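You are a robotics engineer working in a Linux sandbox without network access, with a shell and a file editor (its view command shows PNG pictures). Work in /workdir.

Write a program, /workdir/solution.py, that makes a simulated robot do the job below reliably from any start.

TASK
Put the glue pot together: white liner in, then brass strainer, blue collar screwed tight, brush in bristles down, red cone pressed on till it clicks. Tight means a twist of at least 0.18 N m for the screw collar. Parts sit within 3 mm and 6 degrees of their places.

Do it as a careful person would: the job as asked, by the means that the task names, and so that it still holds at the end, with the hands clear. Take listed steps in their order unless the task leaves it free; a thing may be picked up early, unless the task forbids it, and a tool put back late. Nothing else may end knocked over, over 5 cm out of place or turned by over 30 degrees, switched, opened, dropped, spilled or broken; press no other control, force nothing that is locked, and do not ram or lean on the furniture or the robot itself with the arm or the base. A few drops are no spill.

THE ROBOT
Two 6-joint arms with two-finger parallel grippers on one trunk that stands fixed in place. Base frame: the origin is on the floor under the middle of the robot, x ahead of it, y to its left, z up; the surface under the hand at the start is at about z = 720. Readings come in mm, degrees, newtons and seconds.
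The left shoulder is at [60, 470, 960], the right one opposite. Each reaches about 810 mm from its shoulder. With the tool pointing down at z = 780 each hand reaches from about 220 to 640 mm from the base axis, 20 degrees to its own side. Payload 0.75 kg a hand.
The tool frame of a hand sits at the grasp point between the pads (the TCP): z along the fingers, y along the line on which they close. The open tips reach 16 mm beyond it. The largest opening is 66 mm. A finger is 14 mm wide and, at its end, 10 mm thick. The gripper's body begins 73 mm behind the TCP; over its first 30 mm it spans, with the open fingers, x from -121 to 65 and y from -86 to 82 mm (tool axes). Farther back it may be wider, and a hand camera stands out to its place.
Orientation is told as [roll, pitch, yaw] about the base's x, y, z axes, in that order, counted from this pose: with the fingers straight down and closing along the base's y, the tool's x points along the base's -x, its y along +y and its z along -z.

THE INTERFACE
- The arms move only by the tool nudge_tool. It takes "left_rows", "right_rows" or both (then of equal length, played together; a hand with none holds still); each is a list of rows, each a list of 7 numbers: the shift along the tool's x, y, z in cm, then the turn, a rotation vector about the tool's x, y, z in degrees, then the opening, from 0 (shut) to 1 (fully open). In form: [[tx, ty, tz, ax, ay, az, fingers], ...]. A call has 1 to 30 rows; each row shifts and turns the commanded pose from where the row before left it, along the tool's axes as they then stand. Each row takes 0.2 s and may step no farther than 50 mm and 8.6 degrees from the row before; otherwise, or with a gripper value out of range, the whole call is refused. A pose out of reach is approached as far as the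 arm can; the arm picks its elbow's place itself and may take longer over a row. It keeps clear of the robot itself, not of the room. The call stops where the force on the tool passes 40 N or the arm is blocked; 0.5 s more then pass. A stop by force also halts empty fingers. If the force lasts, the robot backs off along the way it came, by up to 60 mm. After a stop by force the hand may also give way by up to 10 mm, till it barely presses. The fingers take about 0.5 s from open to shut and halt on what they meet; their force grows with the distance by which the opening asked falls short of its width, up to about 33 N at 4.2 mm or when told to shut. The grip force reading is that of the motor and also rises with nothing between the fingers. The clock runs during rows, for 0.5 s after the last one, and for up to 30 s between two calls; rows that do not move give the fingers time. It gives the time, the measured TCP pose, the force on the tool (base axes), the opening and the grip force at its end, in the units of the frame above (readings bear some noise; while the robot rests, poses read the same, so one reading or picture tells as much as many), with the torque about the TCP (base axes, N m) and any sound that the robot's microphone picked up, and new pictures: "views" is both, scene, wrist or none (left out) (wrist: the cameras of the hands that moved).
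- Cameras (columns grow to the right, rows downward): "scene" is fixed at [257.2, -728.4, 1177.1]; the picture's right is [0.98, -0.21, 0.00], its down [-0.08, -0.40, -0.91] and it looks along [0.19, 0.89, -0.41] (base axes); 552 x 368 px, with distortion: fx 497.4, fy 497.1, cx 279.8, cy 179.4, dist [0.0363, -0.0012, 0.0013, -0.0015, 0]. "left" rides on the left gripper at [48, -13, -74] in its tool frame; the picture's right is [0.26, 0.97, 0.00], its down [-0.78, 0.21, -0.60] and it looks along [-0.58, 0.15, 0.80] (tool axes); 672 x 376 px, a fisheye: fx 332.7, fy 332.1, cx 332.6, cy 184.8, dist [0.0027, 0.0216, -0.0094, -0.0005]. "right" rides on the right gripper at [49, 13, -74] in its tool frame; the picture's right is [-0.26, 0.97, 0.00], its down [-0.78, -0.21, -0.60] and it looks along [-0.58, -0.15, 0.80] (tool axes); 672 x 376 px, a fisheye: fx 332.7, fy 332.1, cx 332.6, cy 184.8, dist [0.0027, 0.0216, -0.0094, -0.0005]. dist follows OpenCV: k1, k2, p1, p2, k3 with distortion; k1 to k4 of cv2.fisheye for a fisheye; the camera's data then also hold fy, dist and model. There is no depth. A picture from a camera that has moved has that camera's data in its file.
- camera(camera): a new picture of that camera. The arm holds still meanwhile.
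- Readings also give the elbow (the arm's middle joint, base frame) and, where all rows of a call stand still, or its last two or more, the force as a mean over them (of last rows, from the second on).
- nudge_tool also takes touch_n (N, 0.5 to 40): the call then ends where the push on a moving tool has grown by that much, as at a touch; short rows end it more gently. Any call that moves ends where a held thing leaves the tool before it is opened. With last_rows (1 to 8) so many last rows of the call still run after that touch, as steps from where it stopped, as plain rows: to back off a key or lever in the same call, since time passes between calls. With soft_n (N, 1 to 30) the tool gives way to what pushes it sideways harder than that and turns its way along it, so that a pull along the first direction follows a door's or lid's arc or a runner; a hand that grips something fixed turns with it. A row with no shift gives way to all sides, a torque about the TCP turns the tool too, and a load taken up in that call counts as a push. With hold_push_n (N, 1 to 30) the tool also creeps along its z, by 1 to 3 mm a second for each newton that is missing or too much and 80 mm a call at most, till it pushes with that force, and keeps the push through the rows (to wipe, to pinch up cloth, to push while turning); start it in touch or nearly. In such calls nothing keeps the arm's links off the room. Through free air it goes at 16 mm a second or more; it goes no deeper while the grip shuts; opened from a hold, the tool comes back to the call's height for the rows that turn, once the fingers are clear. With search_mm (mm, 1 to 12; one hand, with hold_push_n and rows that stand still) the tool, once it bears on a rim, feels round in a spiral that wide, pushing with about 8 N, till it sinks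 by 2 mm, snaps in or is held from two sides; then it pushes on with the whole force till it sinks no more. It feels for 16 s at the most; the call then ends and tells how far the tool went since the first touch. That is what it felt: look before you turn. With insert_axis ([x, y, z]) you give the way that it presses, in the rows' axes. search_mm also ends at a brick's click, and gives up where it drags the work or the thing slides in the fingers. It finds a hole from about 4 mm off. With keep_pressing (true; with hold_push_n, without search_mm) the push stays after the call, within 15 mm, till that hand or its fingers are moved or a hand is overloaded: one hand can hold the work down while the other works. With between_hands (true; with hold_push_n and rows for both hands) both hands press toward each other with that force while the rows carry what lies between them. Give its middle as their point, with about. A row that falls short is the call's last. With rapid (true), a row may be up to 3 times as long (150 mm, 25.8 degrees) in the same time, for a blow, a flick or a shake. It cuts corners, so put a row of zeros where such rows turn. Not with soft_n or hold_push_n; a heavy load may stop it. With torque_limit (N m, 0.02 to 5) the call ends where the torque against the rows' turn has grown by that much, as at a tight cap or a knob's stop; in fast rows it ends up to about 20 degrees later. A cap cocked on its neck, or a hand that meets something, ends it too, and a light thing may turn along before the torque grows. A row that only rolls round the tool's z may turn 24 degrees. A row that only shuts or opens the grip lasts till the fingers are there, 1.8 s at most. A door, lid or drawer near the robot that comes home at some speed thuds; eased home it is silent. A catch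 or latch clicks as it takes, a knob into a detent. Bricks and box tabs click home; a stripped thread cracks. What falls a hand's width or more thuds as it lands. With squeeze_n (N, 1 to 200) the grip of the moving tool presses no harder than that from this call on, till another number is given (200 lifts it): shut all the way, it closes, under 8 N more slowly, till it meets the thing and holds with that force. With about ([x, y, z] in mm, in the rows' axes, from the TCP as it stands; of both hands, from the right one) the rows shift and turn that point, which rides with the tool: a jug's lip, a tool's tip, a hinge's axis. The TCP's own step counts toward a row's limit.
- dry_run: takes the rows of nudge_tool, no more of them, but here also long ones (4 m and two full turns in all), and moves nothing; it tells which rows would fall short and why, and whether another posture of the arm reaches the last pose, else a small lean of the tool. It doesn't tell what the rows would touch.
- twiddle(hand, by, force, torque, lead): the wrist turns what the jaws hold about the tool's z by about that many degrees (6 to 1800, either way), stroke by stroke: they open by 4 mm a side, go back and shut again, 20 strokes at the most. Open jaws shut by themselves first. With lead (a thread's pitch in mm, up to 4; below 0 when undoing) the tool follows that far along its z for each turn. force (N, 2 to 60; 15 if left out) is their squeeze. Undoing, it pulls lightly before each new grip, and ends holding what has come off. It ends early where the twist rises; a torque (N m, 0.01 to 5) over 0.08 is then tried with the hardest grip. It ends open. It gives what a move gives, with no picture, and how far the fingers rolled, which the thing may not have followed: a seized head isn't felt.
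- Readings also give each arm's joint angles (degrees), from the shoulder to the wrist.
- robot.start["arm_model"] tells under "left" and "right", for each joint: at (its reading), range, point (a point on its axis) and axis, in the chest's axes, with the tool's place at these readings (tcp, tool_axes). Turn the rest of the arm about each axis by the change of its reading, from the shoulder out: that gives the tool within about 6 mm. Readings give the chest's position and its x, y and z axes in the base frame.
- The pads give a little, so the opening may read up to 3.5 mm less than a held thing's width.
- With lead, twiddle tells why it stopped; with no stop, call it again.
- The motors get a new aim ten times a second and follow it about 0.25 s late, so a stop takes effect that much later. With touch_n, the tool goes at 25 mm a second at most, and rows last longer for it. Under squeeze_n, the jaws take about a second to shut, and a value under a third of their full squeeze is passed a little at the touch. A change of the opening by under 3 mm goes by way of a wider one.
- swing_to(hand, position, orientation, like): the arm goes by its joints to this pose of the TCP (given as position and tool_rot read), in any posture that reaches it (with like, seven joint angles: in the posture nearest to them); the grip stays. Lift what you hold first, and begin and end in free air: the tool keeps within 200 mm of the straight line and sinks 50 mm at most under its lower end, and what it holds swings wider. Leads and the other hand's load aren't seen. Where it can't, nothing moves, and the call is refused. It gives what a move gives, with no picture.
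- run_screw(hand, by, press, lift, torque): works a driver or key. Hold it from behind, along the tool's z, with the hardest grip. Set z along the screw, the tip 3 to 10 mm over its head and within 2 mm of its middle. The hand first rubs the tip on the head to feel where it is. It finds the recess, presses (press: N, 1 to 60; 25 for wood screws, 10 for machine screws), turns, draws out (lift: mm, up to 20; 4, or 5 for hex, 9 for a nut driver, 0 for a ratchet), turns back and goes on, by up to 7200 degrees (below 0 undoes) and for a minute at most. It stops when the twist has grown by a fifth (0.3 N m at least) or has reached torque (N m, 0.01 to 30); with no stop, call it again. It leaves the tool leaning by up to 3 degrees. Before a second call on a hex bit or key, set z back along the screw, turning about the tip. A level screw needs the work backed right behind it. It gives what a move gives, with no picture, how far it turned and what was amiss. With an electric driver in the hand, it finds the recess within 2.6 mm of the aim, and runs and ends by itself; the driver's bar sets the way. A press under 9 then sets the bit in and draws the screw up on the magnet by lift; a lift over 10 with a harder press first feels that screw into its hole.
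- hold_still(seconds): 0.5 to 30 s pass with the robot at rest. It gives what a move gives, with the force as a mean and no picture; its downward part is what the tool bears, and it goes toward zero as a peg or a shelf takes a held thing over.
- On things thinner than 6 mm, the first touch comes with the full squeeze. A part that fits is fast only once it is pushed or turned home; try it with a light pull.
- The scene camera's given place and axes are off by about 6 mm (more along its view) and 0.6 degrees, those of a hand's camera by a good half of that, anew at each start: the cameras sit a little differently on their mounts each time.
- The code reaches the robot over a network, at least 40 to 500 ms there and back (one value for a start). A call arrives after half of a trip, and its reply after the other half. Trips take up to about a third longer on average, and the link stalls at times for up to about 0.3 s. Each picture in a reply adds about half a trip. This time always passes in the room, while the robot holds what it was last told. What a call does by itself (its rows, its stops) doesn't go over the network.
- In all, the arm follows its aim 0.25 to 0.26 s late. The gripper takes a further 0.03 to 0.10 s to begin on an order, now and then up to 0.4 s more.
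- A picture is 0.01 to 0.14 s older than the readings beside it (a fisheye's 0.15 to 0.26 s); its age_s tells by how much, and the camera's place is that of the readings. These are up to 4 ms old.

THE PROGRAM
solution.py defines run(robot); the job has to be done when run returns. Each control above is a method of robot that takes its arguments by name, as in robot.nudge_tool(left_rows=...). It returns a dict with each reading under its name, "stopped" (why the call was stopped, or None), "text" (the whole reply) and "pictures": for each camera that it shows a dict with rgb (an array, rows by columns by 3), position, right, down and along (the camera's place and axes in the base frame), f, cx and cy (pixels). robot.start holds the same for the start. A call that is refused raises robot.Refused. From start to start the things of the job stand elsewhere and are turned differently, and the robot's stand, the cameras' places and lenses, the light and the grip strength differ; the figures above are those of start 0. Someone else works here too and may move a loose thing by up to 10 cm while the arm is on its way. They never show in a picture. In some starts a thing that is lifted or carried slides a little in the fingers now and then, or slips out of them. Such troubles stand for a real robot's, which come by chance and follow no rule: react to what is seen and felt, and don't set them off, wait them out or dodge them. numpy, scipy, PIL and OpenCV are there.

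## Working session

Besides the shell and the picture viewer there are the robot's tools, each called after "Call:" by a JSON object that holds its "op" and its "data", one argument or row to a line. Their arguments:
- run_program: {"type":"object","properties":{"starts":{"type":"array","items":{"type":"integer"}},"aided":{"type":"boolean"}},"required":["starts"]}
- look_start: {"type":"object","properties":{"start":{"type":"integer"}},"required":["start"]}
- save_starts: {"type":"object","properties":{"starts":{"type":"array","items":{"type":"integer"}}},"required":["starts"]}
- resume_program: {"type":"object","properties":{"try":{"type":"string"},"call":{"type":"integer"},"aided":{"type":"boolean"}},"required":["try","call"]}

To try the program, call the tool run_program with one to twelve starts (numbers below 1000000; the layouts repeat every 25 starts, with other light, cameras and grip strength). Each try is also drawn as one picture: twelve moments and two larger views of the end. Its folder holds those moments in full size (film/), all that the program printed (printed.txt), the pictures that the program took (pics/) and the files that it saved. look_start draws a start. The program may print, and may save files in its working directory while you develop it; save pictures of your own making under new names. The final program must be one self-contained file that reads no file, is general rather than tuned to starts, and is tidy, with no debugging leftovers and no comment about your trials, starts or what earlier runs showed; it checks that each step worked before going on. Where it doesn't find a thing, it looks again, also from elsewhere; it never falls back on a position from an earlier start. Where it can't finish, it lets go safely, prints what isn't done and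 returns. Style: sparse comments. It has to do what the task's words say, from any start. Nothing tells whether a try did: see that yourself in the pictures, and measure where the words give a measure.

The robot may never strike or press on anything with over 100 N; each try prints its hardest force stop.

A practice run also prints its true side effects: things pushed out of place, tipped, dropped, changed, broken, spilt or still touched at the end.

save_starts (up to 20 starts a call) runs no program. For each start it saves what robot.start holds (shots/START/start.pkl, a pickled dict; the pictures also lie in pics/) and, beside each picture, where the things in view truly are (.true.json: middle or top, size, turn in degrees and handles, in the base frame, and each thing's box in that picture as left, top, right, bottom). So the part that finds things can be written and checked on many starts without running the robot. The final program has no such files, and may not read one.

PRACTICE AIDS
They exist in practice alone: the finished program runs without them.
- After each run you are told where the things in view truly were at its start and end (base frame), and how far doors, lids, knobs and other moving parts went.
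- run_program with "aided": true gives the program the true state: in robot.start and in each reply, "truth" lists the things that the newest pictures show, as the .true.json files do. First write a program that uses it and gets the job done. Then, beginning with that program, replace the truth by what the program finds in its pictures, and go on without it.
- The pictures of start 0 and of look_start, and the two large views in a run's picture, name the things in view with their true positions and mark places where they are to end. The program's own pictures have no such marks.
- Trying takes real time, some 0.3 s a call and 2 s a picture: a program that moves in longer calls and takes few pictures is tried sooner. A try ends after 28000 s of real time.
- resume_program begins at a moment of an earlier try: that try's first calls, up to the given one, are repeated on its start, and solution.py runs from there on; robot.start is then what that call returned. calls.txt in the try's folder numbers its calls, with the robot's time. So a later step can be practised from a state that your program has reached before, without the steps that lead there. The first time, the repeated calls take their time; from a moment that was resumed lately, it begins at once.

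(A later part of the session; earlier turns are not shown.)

View /workdir/dev/m_scene_0.png

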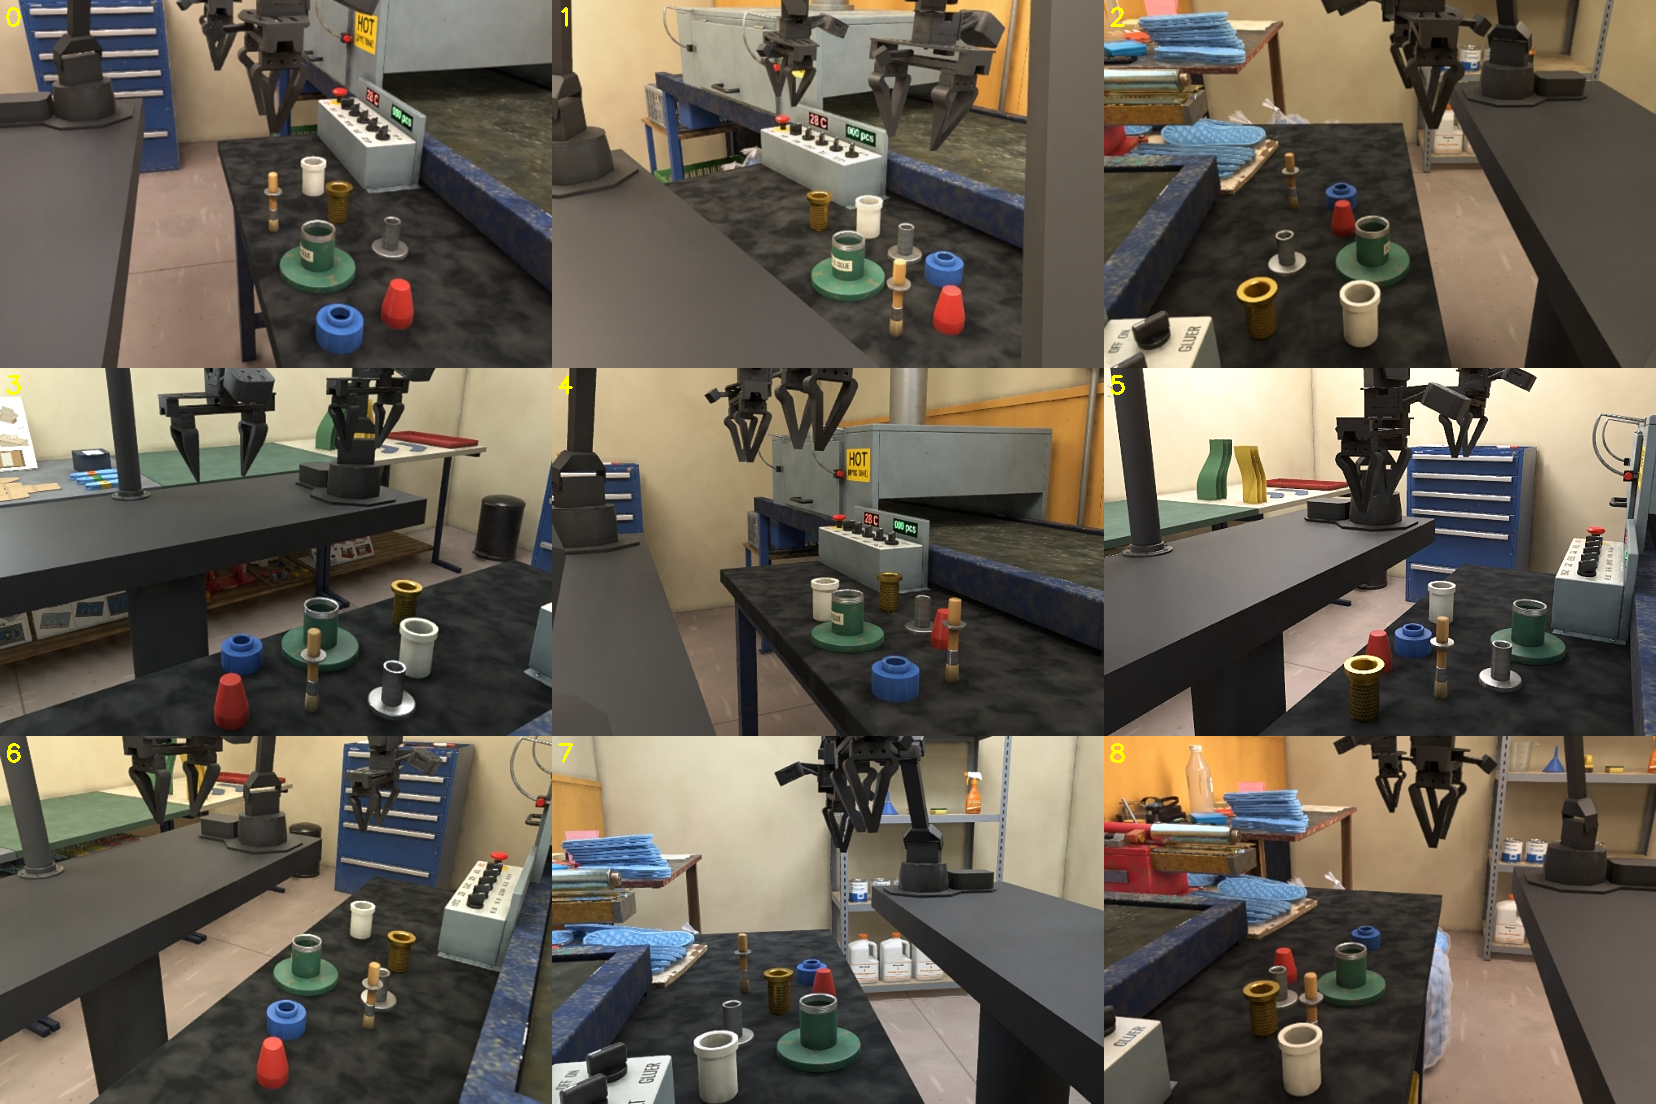

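View /workdir/dev/m_scene_1.png

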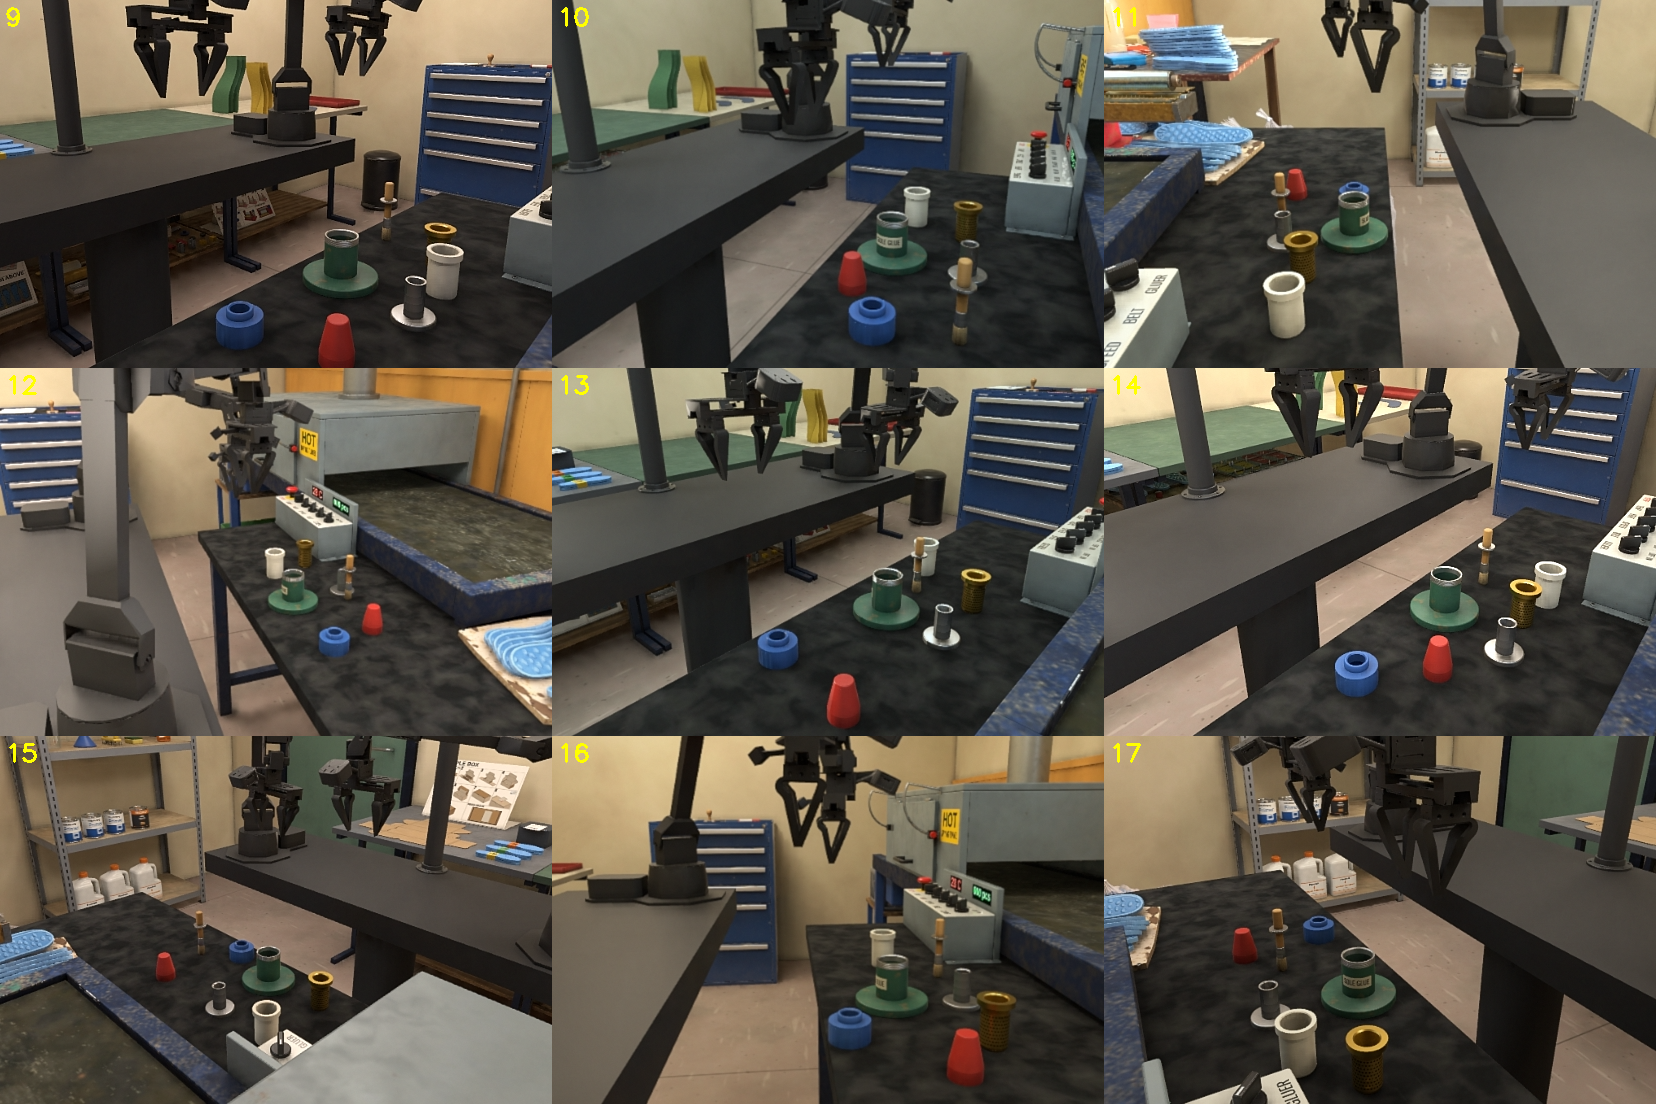

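View /workdir/dev/m_scene_2.png

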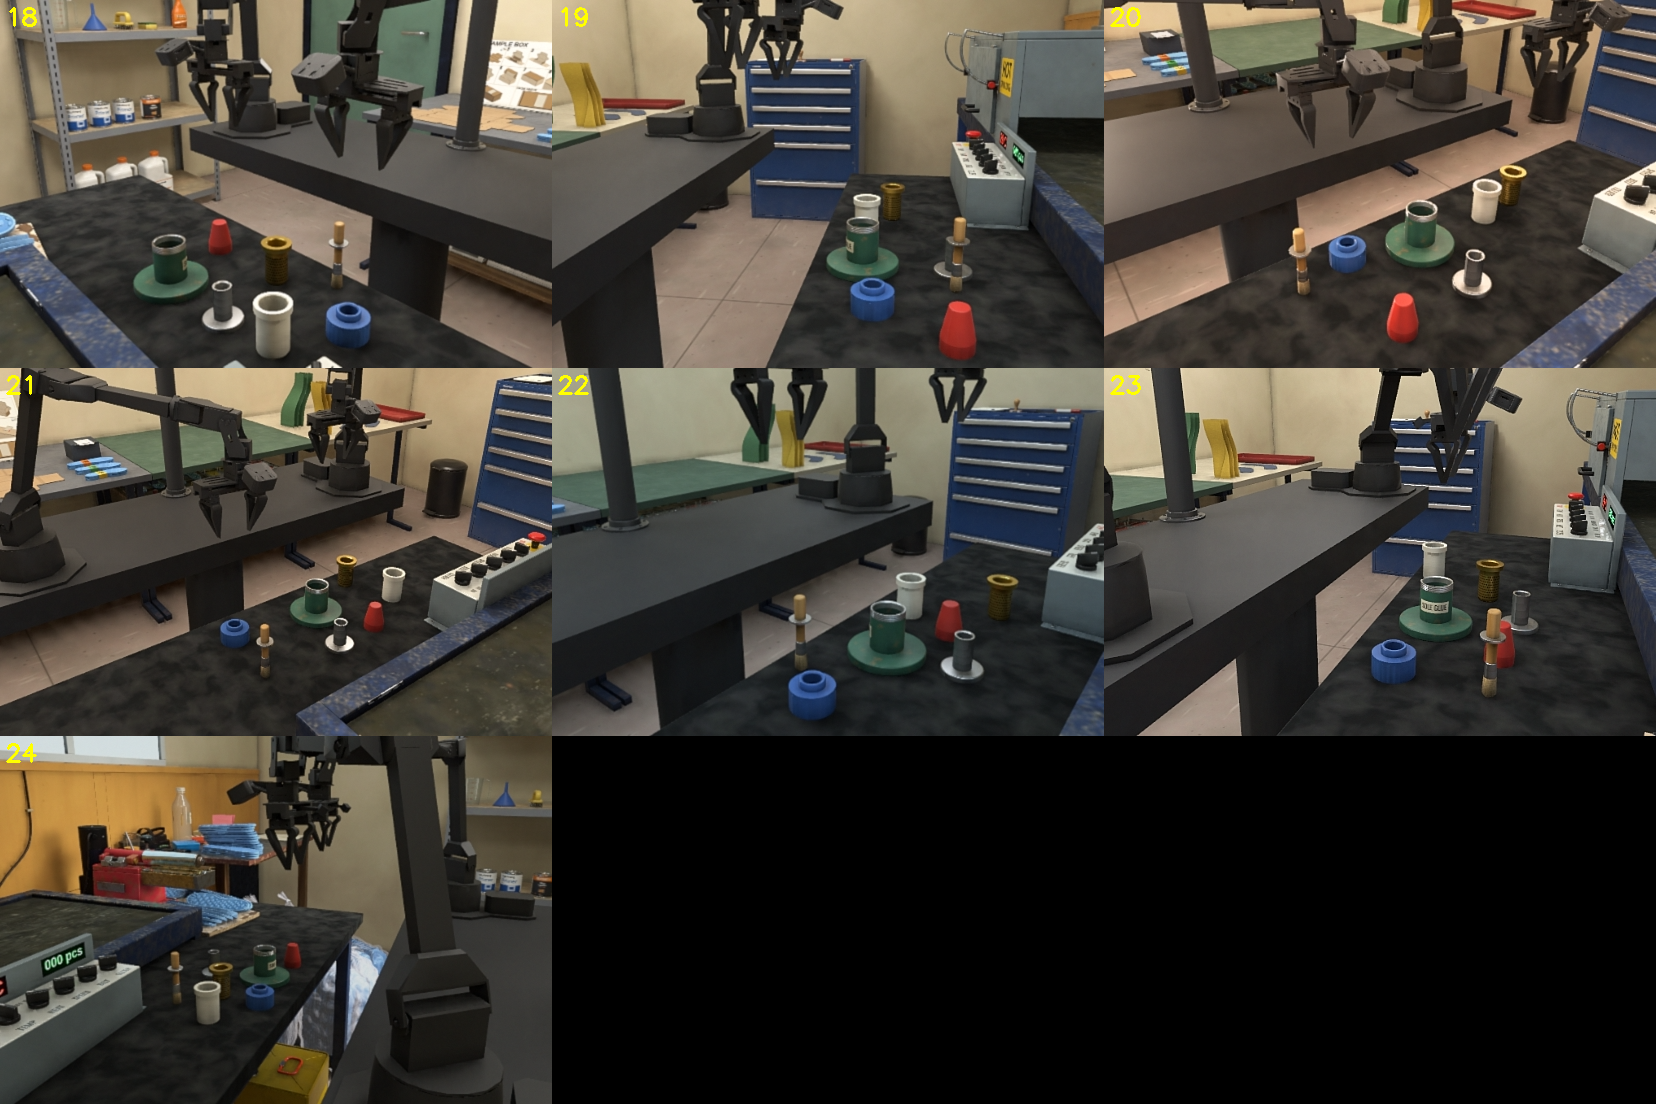

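View /workdir/dev/m_left_1.png

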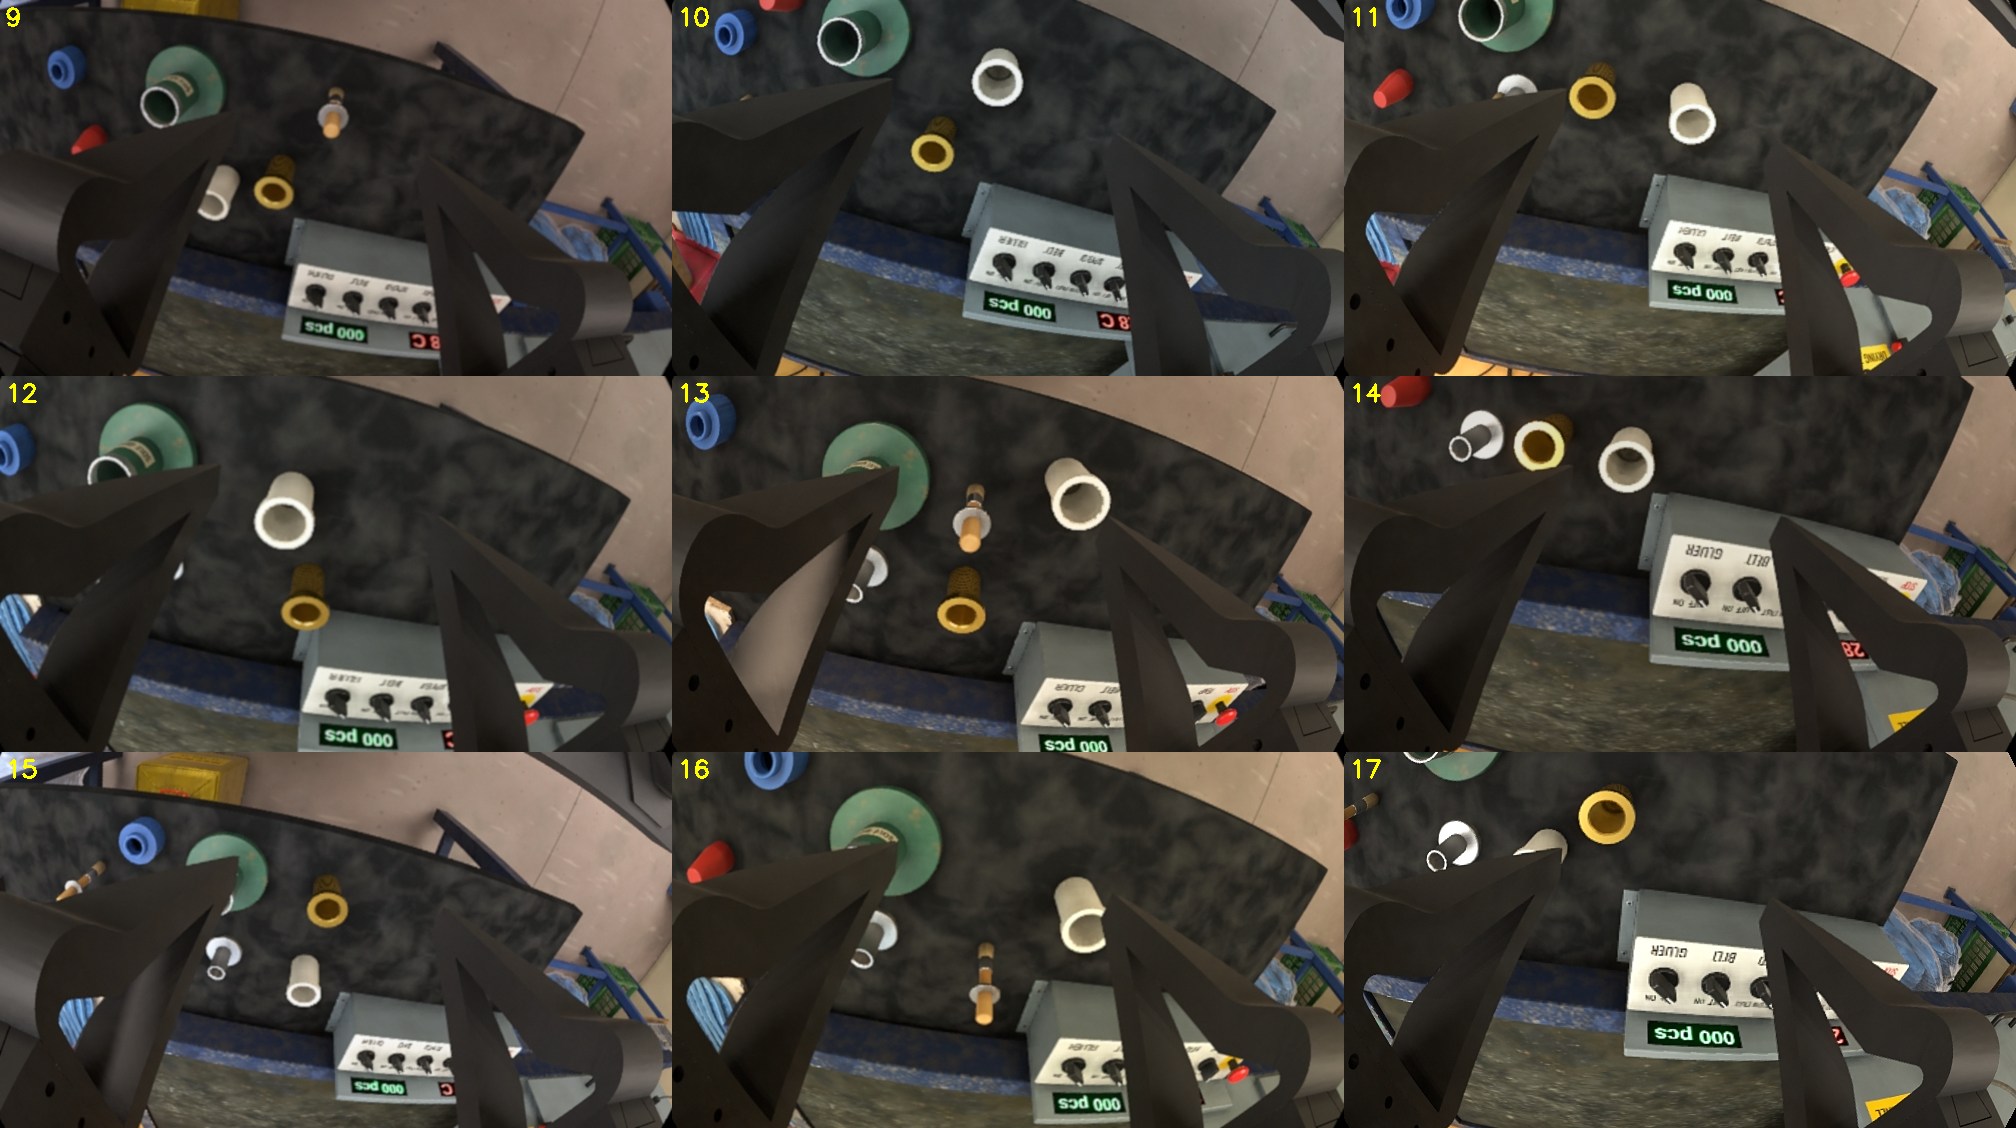

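```bash
cd /workdir; python3 - <<'E'
import pickle,json,numpy as np
from scipy.spatial.transform import Rotation as Rot
def toolR(rpy): return Rot.from_euler('xyz',rpy,degrees=True).as_matrix()@np.diag([-1.,1,-1])
for s in range(25):
    d=pickle.load(open(f'shots/{s}/start.pkl','rb'))
    out=[]
    for h in ['left','right']:
        R=toolR(d[h+'_tool_rot']);p=np.array(d[h+'_position']);c=d['pictures'][h]
        out.append(f"{h[0]} {np.round(R.T@(c['position']-p),0)} {np.round(R.T@c['along'],2)} {np.round(R.T@c['right'],2)} f{c['f']} p{np.round(p)}")
    T={}
    for cam in ['scene','left','right']:
        for t in json.load(open(f'shots/{s}/pics/000_{cam}.true.json'))['things']: T[t['name']]=t
    print(s,*out,T['glue pot']['yaw'],np.round(d['pictures']['scene']['position']),d['chest position'])
E
cat > dev/base.py <<'E'
import pickle
import numpy as np
from scipy.spatial.transform import Rotation as Rot
DOWN=np.diag([-1.,1,-1])
def toolR(rpy): return Rot.from_euler('xyz',rpy,degrees=True).as_matrix()@DOWN
LOG=[]
def save(name='log.pkl'):
    pickle.dump(LOG,open(name,'wb'))
class Arm:
    def __init__(s,robot,h):
        s.robot=robot;s.h=h;s.take(robot.start);s.cp=s.p.copy();s.cR=s.R.copy();s.g=1.0
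    def take(s,r):
        s.r=r;s.p=np.array(r[s.h+'_position']);s.R=toolR(r[s.h+'_tool_rot']);s.F=np.array(r[s.h+'_wrist_force'])
    def rows(s,p,R,step=25,g=None,hold=0):
        g=s.g if g is None else g
        d=p-s.cp;rv=Rot.from_matrix(s.cR.T@R).as_rotvec(degrees=True)
        n=int(max(1,np.ceil(np.linalg.norm(d)/step),np.ceil(np.linalg.norm(rv)/8)))
        rows=[];Rc=s.cR
        for i in range(n):
            rows.append([*(Rc.T@d/n/10),*(rv/n),g]);Rc=Rc@Rot.from_rotvec(rv/n,degrees=True).as_matrix()
        return [[float(x) for x in r] for r in rows]+[[0,0,0,0,0,0,g]]*hold
    def go(s,p,R=None,step=25,g=None,hold=0,tag='',**kw):
        p=np.array(p,float);R=s.cR if R is None else R
        rows=s.rows(p,R,step,g,hold)
        if g is not None:s.g=g
        r=s.robot.nudge_tool(**{s.h+'_rows':rows},**kw)
        s.cp=p;s.cR=R;s.take(r)
        LOG.append(dict(tag=tag,h=s.h,cp=p,cR=R,r=dict(r)))
        print(f"{tag} t={r['time']} cmd {np.round(p,1)} err {np.round(s.p-p,1)} rot {np.round(Rot.from_matrix(s.R@R.T).as_rotvec(degrees=True),1)} F {s.F} T {r[s.h+'_wrist_torque']} op {r[s.h+'_opening']} {r['stopped']}")
        return r
E
cat dev/base.py > solution.py; cat >> solution.py <<'E'
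def run(robot):
    T={t['name']:t for t in robot.start['truth']}
    print(robot.start.keys()); print([m for m in dir(robot) if not m.startswith('_')])
    L=Arm(robot,'left');Rr=Arm(robot,'right')
    r=Rr.go([364,-205,1023],DOWN,tag='null');print(r['text'])
    for i in range(2): Rr.go(Rr.cp,tag='null')
    for i in range(5): Rr.go(Rr.cp+[1,0,0],tag='x+1')
    for i in range(8): Rr.go(Rr.cp+[-1,0,0],tag='x-1')
    for i in range(5): Rr.go(Rr.cp+[0,0,-1],tag='z-1')
    L.go([330,330,1020],DOWN,tag='park')
    def look(A,n,off,yaw=0,pitch=0):
        t=T[n];top=np.array([*t['centre'][:2],t['foot_top_z'][1]])
        A.go([A.cp[0],A.cp[1],max(A.cp[2],900)],tag='up')
        R=toolR([0,pitch,yaw])
        A.go([top[0]+off[0],top[1]+off[1],max(900,top[2]+off[2])],R,tag='over')
        A.go(top+off,R,tag=n,views='wrist',hold=2)
    for n in ['screw collar','cone cap','glue pot']:
        look(Rr,n,np.array([0,0,90]));look(Rr,n,np.array([0,0,35]))
    look(Rr,'glue pot',np.array([-60,0,35]))
    look(Rr,'glue pot',np.array([40,0,60]))
    Rr.go([360,-300,1000],DOWN,tag='park')
    for n in ['liner','strainer','pot brush']:
        look(L,n,np.array([0,0,90]));look(L,n,np.array([0,0,35]))
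    save()
E
```

```text
0 l [ 48. -13. -75.] [-0.58  0.15  0.8 ] [0.26 0.97 0.  ] f332.7 p[ 337.  110. 1022.] r [ 48.  12. -74.] [-0.58 -0.15  0.8 ] [-0.26  0.97 -0.  ] f332.7 p[ 365. -205. 1023.] -86.0 [ 257. -728. 1177.] [0.1, 0.2, 960.1]
1 l [ 49. -12. -75.] [-0.58  0.15  0.8 ] [ 0.26  0.97 -0.  ] f332.7 p[394. 266. 986.] r [ 48.  13. -74.] [-0.58 -0.15  0.8 ] [-0.25  0.97 -0.  ] f332.7 p[ 336. -110. 1004.] -81.0 [ -82. -517. 1154.] [-0.1, 0.2, 959.9]
2 l [ 48. -13. -75.] [-0.57  0.15  0.8 ] [ 0.26  0.97 -0.  ] f332.7 p[ 344.  239. 1033.] r [ 49.  12. -74.] [-0.57 -0.15  0.8 ] [-0.26  0.97  0.  ] f332.7 p[347. -71. 991.] -83.0 [ 406.  751. 1192.] [-0.1, -0.1, 960.1]
3 l [ 48. -14. -75.] [-0.58  0.15  0.8 ] [0.26 0.97 0.  ] f332.7 p[ 340.  243. 1018.] r [ 49.  12. -74.] [-0.58 -0.15  0.8 ] [-0.26  0.97  0.  ] f332.7 p[352. -27. 999.] -92.0 [ 963. -309. 1127.] [0.0, -0.1, 959.9]
4 l [ 49. -14. -75.] [-0.58  0.15  0.8 ] [0.26 0.97 0.  ] f332.7 p[ 322.  146. 1022.] r [ 50.  13. -74.] [-0.58 -0.15  0.8 ] [-0.26  0.97  0.  ] f332.7 p[ 337. -108. 1035.] -94.0 [ 129. -653. 1015.] [0.1, -0.3, 960.0]
5 l [ 49. -14. -75.] [-0.58  0.15  0.8 ] [0.26 0.97 0.  ] f332.7 p[ 365.  205. 1039.] r [ 49.  13. -73.] [-0.58 -0.15  0.8 ] [-0.25  0.97 -0.  ] f332.7 p[340. -99. 987.] 162.0 [ 620. -671. 1066.] [-0.1, 0.0, 960.3]
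6 l [ 48. -14. -75.] [-0.58  0.15  0.8 ] [0.26 0.97 0.  ] f332.7 p[425. 310. 971.] r [ 49.  12. -74.] [-0.58 -0.15  0.8 ] [-0.26  0.97 -0.  ] f332.7 p[ 281.  -71. 1040.] -106.0 [ 721. -550. 1167.] [-0.0, -0.0, 960.1]
7 l [ 50. -13. -75.] [-0.58  0.15  0.8 ] [ 0.26  0.97 -0.  ] f332.7 p[ 374.  284. 1046.] r [ 49.  14. -74.] [-0.58 -0.15  0.8 ] [-0.26  0.97 -0.  ] f332.7 p[ 350.  -51. 1002.] -17.0 [ 481.  836. 1041.] [0.0, 0.1, 959.9]
8 l [ 49. -13. -75.] [-0.58  0.15  0.8 ] [0.26 0.97 0.  ] f332.7 p[ 351.   51. 1016.] r [ 49.  13. -74.] [-0.58 -0.15  0.8 ] [-0.26  0.97  0.  ] f332.7 p[ 463. -353. 1012.] -2.0 [ 315.  644. 1107.] [0.1, 0.0, 959.9]
9 l [ 45. -12. -71.] [-0.58  0.15  0.8 ] [ 0.26  0.97 -0.  ] f332.7 p[ 390.  263. 1040.] r [ 48.  12. -74.] [-0.58 -0.15  0.8 ] [-0.26  0.97  0.  ] f332.7 p[ 340.  -97. 1025.] -106.0 [ 908. -540. 1078.] [0.0, 0.1, 959.9]
10 l [ 48. -13. -75.] [-0.58  0.15  0.8 ] [0.26 0.97 0.  ] f332.7 p[ 357.  219. 1046.] r [ 48.  12. -74.] [-0.58 -0.15  0.8 ] [-0.25  0.97  0.  ] f332.7 p[ 336. -112.  999.] -2.0 [ 603. -648. 1082.] [0.0, -0.1, 960.0]
11 l [ 49. -12. -75.] [-0.58  0.15  0.8 ] [0.25 0.97 0.  ] f332.7 p[ 341.   96. 1043.] r [ 48.  14. -74.] [-0.58 -0.15  0.8 ] [-0.26  0.97 -0.  ] f332.7 p[ 405. -253. 1029.] -100.0 [ 340.  703. 1163.] [0.1, -0.2, 959.9]
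12 l [ 48. -12. -75.] [-0.58  0.15  0.8 ] [0.26 0.97 0.  ] f332.7 p[380. 174. 966.] r [ 48.  12. -74.] [-0.58 -0.15  0.8 ] [-0.26  0.97 -0.  ] f332.7 p[ 314. -163. 1067.] -106.0 [  72. -991. 1266.] [-0.0, -0.1, 960.1]
13 l [ 50. -12. -75.] [-0.58  0.15  0.8 ] [ 0.26  0.97 -0.  ] f332.7 p[391. 148. 968.] r [ 48.  14. -74.] [-0.58 -0.15  0.8 ] [-0.26  0.97 -0.  ] f332.7 p[ 327. -136.  995.] -94.0 [ 887. -558. 1144.] [0.1, 0.0, 959.9]
14 l [ 49. -13. -74.] [-0.58  0.15  0.8 ] [ 0.26  0.97 -0.  ] f332.7 p[ 420.  235. 1009.] r [ 49.  13. -74.] [-0.58 -0.15  0.8 ] [-0.26  0.97 -0.  ] f332.7 p[ 326. -138. 1059.] -171.0 [ 717. -530. 1186.] [0.1, -0.1, 960.0]
15 l [ 48. -12. -75.] [-0.58  0.15  0.8 ] [ 0.26  0.97 -0.  ] f332.7 p[ 279.   80. 1064.] r [ 47.  13. -74.] [-0.58 -0.15  0.8 ] [-0.26  0.97 -0.  ] f332.7 p[ 326. -135. 1033.] -88.0 [1123.  683. 1324.] [0.0, 0.0, 959.9]
16 l [ 49. -12. -75.] [-0.58  0.15  0.8 ] [ 0.26  0.97 -0.  ] f332.7 p[390. 152. 965.] r [ 48.  13. -74.] [-0.58 -0.15  0.8 ] [-0.26  0.97  0.  ] f332.7 p[ 333. -120. 1011.] -86.0 [ 312. -712. 1038.] [0.0, 0.1, 959.9]
17 l [ 49. -14. -75.] [-0.58  0.15  0.8 ] [0.26 0.97 0.  ] f332.7 p[ 437.  269. 1001.] r [ 50.  13. -74.] [-0.58 -0.15  0.8 ] [-0.26  0.97  0.  ] f332.7 p[ 397. -132.  970.] 147.0 [ 693.  672. 1152.] [-0.1, -0.1, 960.1]
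18 l [ 49. -13. -75.] [-0.58  0.15  0.8 ] [0.26 0.97 0.  ] f332.7 p[391. 149. 965.] r [ 49.  13. -74.] [-0.58 -0.15  0.8 ] [-0.26  0.97 -0.  ] f332.7 p[ 375. -185.  961.] -109.0 [ 894.  546. 1145.] [0.1, -0.1, 960.0]
19 l [ 48. -12. -75.] [-0.58  0.15  0.8 ] [0.25 0.97 0.  ] f332.7 p[ 320.  153. 1024.] r [ 48.  13. -74.] [-0.58 -0.15  0.8 ] [-0.26  0.97  0.  ] f332.7 p[ 325. -141. 1060.] -83.0 [ 560. -810. 1078.] [0.0, 0.1, 960.0]
20 l [ 48. -12. -75.] [-0.58  0.15  0.8 ] [0.26 0.97 0.  ] f332.7 p[366. 447. 964.] r [ 48.  12. -74.] [-0.58 -0.15  0.8 ] [-0.26  0.97  0.  ] f332.7 p[288.  27. 934.] -90.0 [ 843. -304. 1214.] [0.1, 0.1, 960.1]
21 l [ 49. -12. -75.] [-0.58  0.15  0.8 ] [ 0.26  0.97 -0.  ] f332.7 p[ 315.  161. 1045.] r [ 48.  13. -74.] [-0.58 -0.15  0.8 ] [-0.26  0.97 -0.  ] f332.7 p[ 386. -160.  973.] -89.0 [1137. -614. 1358.] [0.1, 0.2, 959.9]
22 l [ 48. -14. -74.] [-0.58  0.15  0.8 ] [ 0.25  0.97 -0.  ] f332.7 p[ 361.  301. 1065.] r [ 49.  12. -74.] [-0.58 -0.15  0.8 ] [-0.26  0.97 -0.  ] f332.7 p[ 285.  -49. 1056.] -87.0 [ 729. -516. 1105.] [0.1, -0.0, 960.0]
23 l [ 49. -12. -75.] [-0.58  0.15  0.8 ] [ 0.26  0.97 -0.  ] f332.7 p[353.  20. 959.] r [ 49.  14. -74.] [-0.58 -0.15  0.8 ] [-0.26  0.97 -0.  ] f332.7 p[ 442. -373. 1057.] 4.0 [ 514. -838. 1076.] [-0.2, 0.1, 960.2]
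24 l [ 48. -12. -75.] [-0.58  0.15  0.8 ] [0.26 0.97 0.  ] f332.7 p[ 337.  107. 1046.] r [ 48.  13. -74.] [-0.58 -0.15  0.8 ] [-0.26  0.97  0.  ] f332.7 p[ 365. -204. 1036.] -85.0 [  59.  942. 1188.] [0.1, 0.1, 960.1]
```

Call:
{"op": "run_program", "data": {
  "starts": [0],
  "aided": true
}}

```text
start 0: the program ran to its end; ended at 82 s after 65 calls; force stops 0; side effects: none; picture: runs/004_start0/film.png
truly, at the start (base frame, mm): glue pot middle [457.0, -91.0, 759.0], turned -86.0 degrees; liner middle [526.0, 185.0, 755.0], turned -6.0 degrees; strainer middle [539.0, 60.0, 755.0], turned -27.0 degrees; pot brush middle [414.0, 47.0, 777.0], turned 87.0 degrees; screw collar middle [444.0, -239.0, 740.0], turned 71.0 degrees; cone cap middle [533.0, -221.0, 748.0], turned 46.0 degrees; brush holder middle [592.0, -60.0, 749.0], turned -90.0 degrees; gluer switch middle [682.0, 205.0, 831.0], turned to -45.0 degrees (shut -45.0, open 45.0); belt switch middle [682.0, 262.0, 831.0], turned to -45.0 degrees (shut -45.0, open 45.0); belt speed dial middle [682.0, 319.0, 831.0], turned to -45.0 degrees (shut -45.0, open 45.0)
truly, at the end (base frame, mm): glue pot middle [457.0, -91.0, 759.0], turned -86.0 degrees; liner middle [525.0, 186.0, 755.0], turned -6.0 degrees; strainer middle [539.0, 60.0, 755.0], turned -27.0 degrees; pot brush middle [414.0, 47.0, 777.0], turned 87.0 degrees; screw collar middle [444.0, -239.0, 740.0], turned 71.0 degrees; cone cap middle [533.0, -221.0, 748.0], turned 46.0 degrees; brush holder middle [592.0, -60.0, 749.0], turned -90.0 degrees; gluer switch middle [682.0, 205.0, 831.0], turned to -45.0 degrees (shut -45.0, open 45.0); belt switch middle [682.0, 262.0, 831.0], turned to -45.0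 degrees (shut -45.0, open 45.0); belt speed dial middle [682.0, 319.0, 831.0], turned to -45.0 degrees (shut -45.0, open 45.0); heater switch middle [682.0, 376.0, 831.0], turned to -45.0 degrees (shut -45.0, open 45.0); temperature dial middle [682.0, 433.0, 831.0], turned to 0.0 degrees (shut -45.0, open 45.0)
truly, parts that move: gluer switch turns from -45 (shut) to 45 (open) degrees: -45 at the start, -45 to -45 on the way, -45 at the end; belt switch turns from -45 (shut) to 45 (open) degrees: -45 at the start, -45 to -45 on the way, -45 at the end; belt speed dial turns from -45 (shut) to 45 (open) degrees: -45 at the start, -45 to -45 on the way, -45 at the end; heater switch turns from -45 (shut) to 45 (open) degrees: -45 at the start, -45 to -45 on the way, -45 at the end; temperature dial turns from -45 (shut) to 45 (open) degrees: 0 at the start, 0 to 0 on the way, 0 at the end
0] op 65.9 None
park t=57.8 cmd [ 360. -300. 1000.] err [ 0.8  2.4 -2.4] rot [-0.1  0.3  0.1] F [6.  4.4 0.9] T [0.09, -0.23, -0.01] op 65.9 None
up t=58.7 cmd [ 330.  330. 1020.] err [-1.3  0.8 -3. ] rot [-0.5  0.5  0.1] F [ 1.9 -1.2 -1.1] T [0.03, 0.0, 0.05] op 65.9 None
over t=61.6 cmd [526. 185. 900.] err [-3.4  3.5  1.1] rot [-0.6  0.3  0. ] F [-10.5   6.5  -1.9] T [-0.13, -0.11, -0.02] op 65.9 None
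liner t=62.8 cmd [526. 185. 881.] err [-0.8 -0.2  4. ] rot [-0.8 -0.1 -0. ] F [-0.4  1.7  2.6] T [0.08, 0.14, -0.02] op 65.9 None
up t=63.8 cmd [526. 185. 900.] err [-2.2 -0.4 -3.8] rot [-0.4  0.6  0.1] F [-9.3  6.  -1.5] T [-0.11, -0.13, -0.05] op 65.9 None
over t=64.6 cmd [526. 185. 900.] err [-2.1 -1.  -3.1] rot [-0.5  0.6  0. ] F [-9.3  6.5 -2. ] T [-0.13, -0.12, -0.02] op 65.9 None
liner t=66.3 cmd [526. 185. 826.] err [ 1.8 -3.2  7.9] rot [-0.9 -0.2  0.2] F [ 2.2 -1.5  3.5] T [0.07, 0.13, 0.04] op 65.9 None
up t=67.7 cmd [526. 185. 900.] err [ -4.5   0.3 -20.1] rot [ 0.6  2.2 -0.1] F [ 0.2 -0.3 -3.5] T [-0.06, -0.1, 0.04] op 65.9 None
over t=69.1 cmd [539.  60. 900.] err [-6.5 60.1  0.5] rot [-0.4  0.6  0. ] F [-5.8  4.5  1.4] T [-0.12, -0.07, -0.03] op 65.9 None
strainer t=70.4 cmd [539.  60. 880.] err [ -8.5  60.6 -17.1] rot [0.5 1.8 0.1] F [ 13.2 -10.1  -0.5] T [0.07, 0.17, -0.01] op 65.9 None
up t=71.3 cmd [539.  60. 900.] err [-6.6 59.1  1.7] rot [-0.5  0.4 -0.1] F [-4.3  3.7  1.5] T [-0.13, -0.07, -0.03] op 65.9 None
over t=72.2 cmd [539.  60. 900.] err [-6.2 58.7  2.6] rot [-0.6  0.3 -0.1] F [-3.9  3.4  0.7] T [-0.16, -0.1, 0.01] op 65.9 None
strainer t=73.9 cmd [539.  60. 825.] err [-10.2  59.9 -18.9] rot [0.6 1.8 0.1] F [ 15.5 -11.3  -1.7] T [0.08, 0.13, -0.04] op 65.9 None
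up t=75.3 cmd [539.  60. 900.] err [-7.7 57.7  1.3] rot [-0.4  0.4 -0.1] F [-4.2  3.5  0.7] T [-0.04, -0.07, -0.02] op 65.9 None
over t=77.2 cmd [414.  47. 924.] err [ -5.   59.4 -13.6] rot [ 0.7  1.4 -0. ] F [ 7.6 -8.1 -0.4] T [0.05, 0.14, 0.02] op 65.9 None
pot brush t=78.5 cmd [414.  47. 924.] err [ -6.6  60.3 -13.6] rot [0.8 1.4 0.1] F [ 7.3 -7.2 -1.6] T [0.08, 0.14, 0.02] op 65.9 None
up t=79.4 cmd [414.  47. 924.] err [ -6.6  60.2 -13.5] rot [0.8 1.4 0.1] F [ 6.4 -5.5 -0.6] T [0.05, 0.13, -0.01] op 65.9 None
over t=80.3 cmd [414.  47. 900.] err [-4.5 58.1  0.3] rot [-0.3  0.3  0.1] F [ 4.2 -3.2  3. ] T [0.07, 0.11, 0.02] op 65.9 None
pot brush t=81.7 cmd [414.  47. 869.] err [-3.9 57.3  6.5] rot [-0.9 -0.3  0.1] F [ 1.8 -1.7  2.1] T [0.12, 0.16, -0.02] op 65.9 None
```

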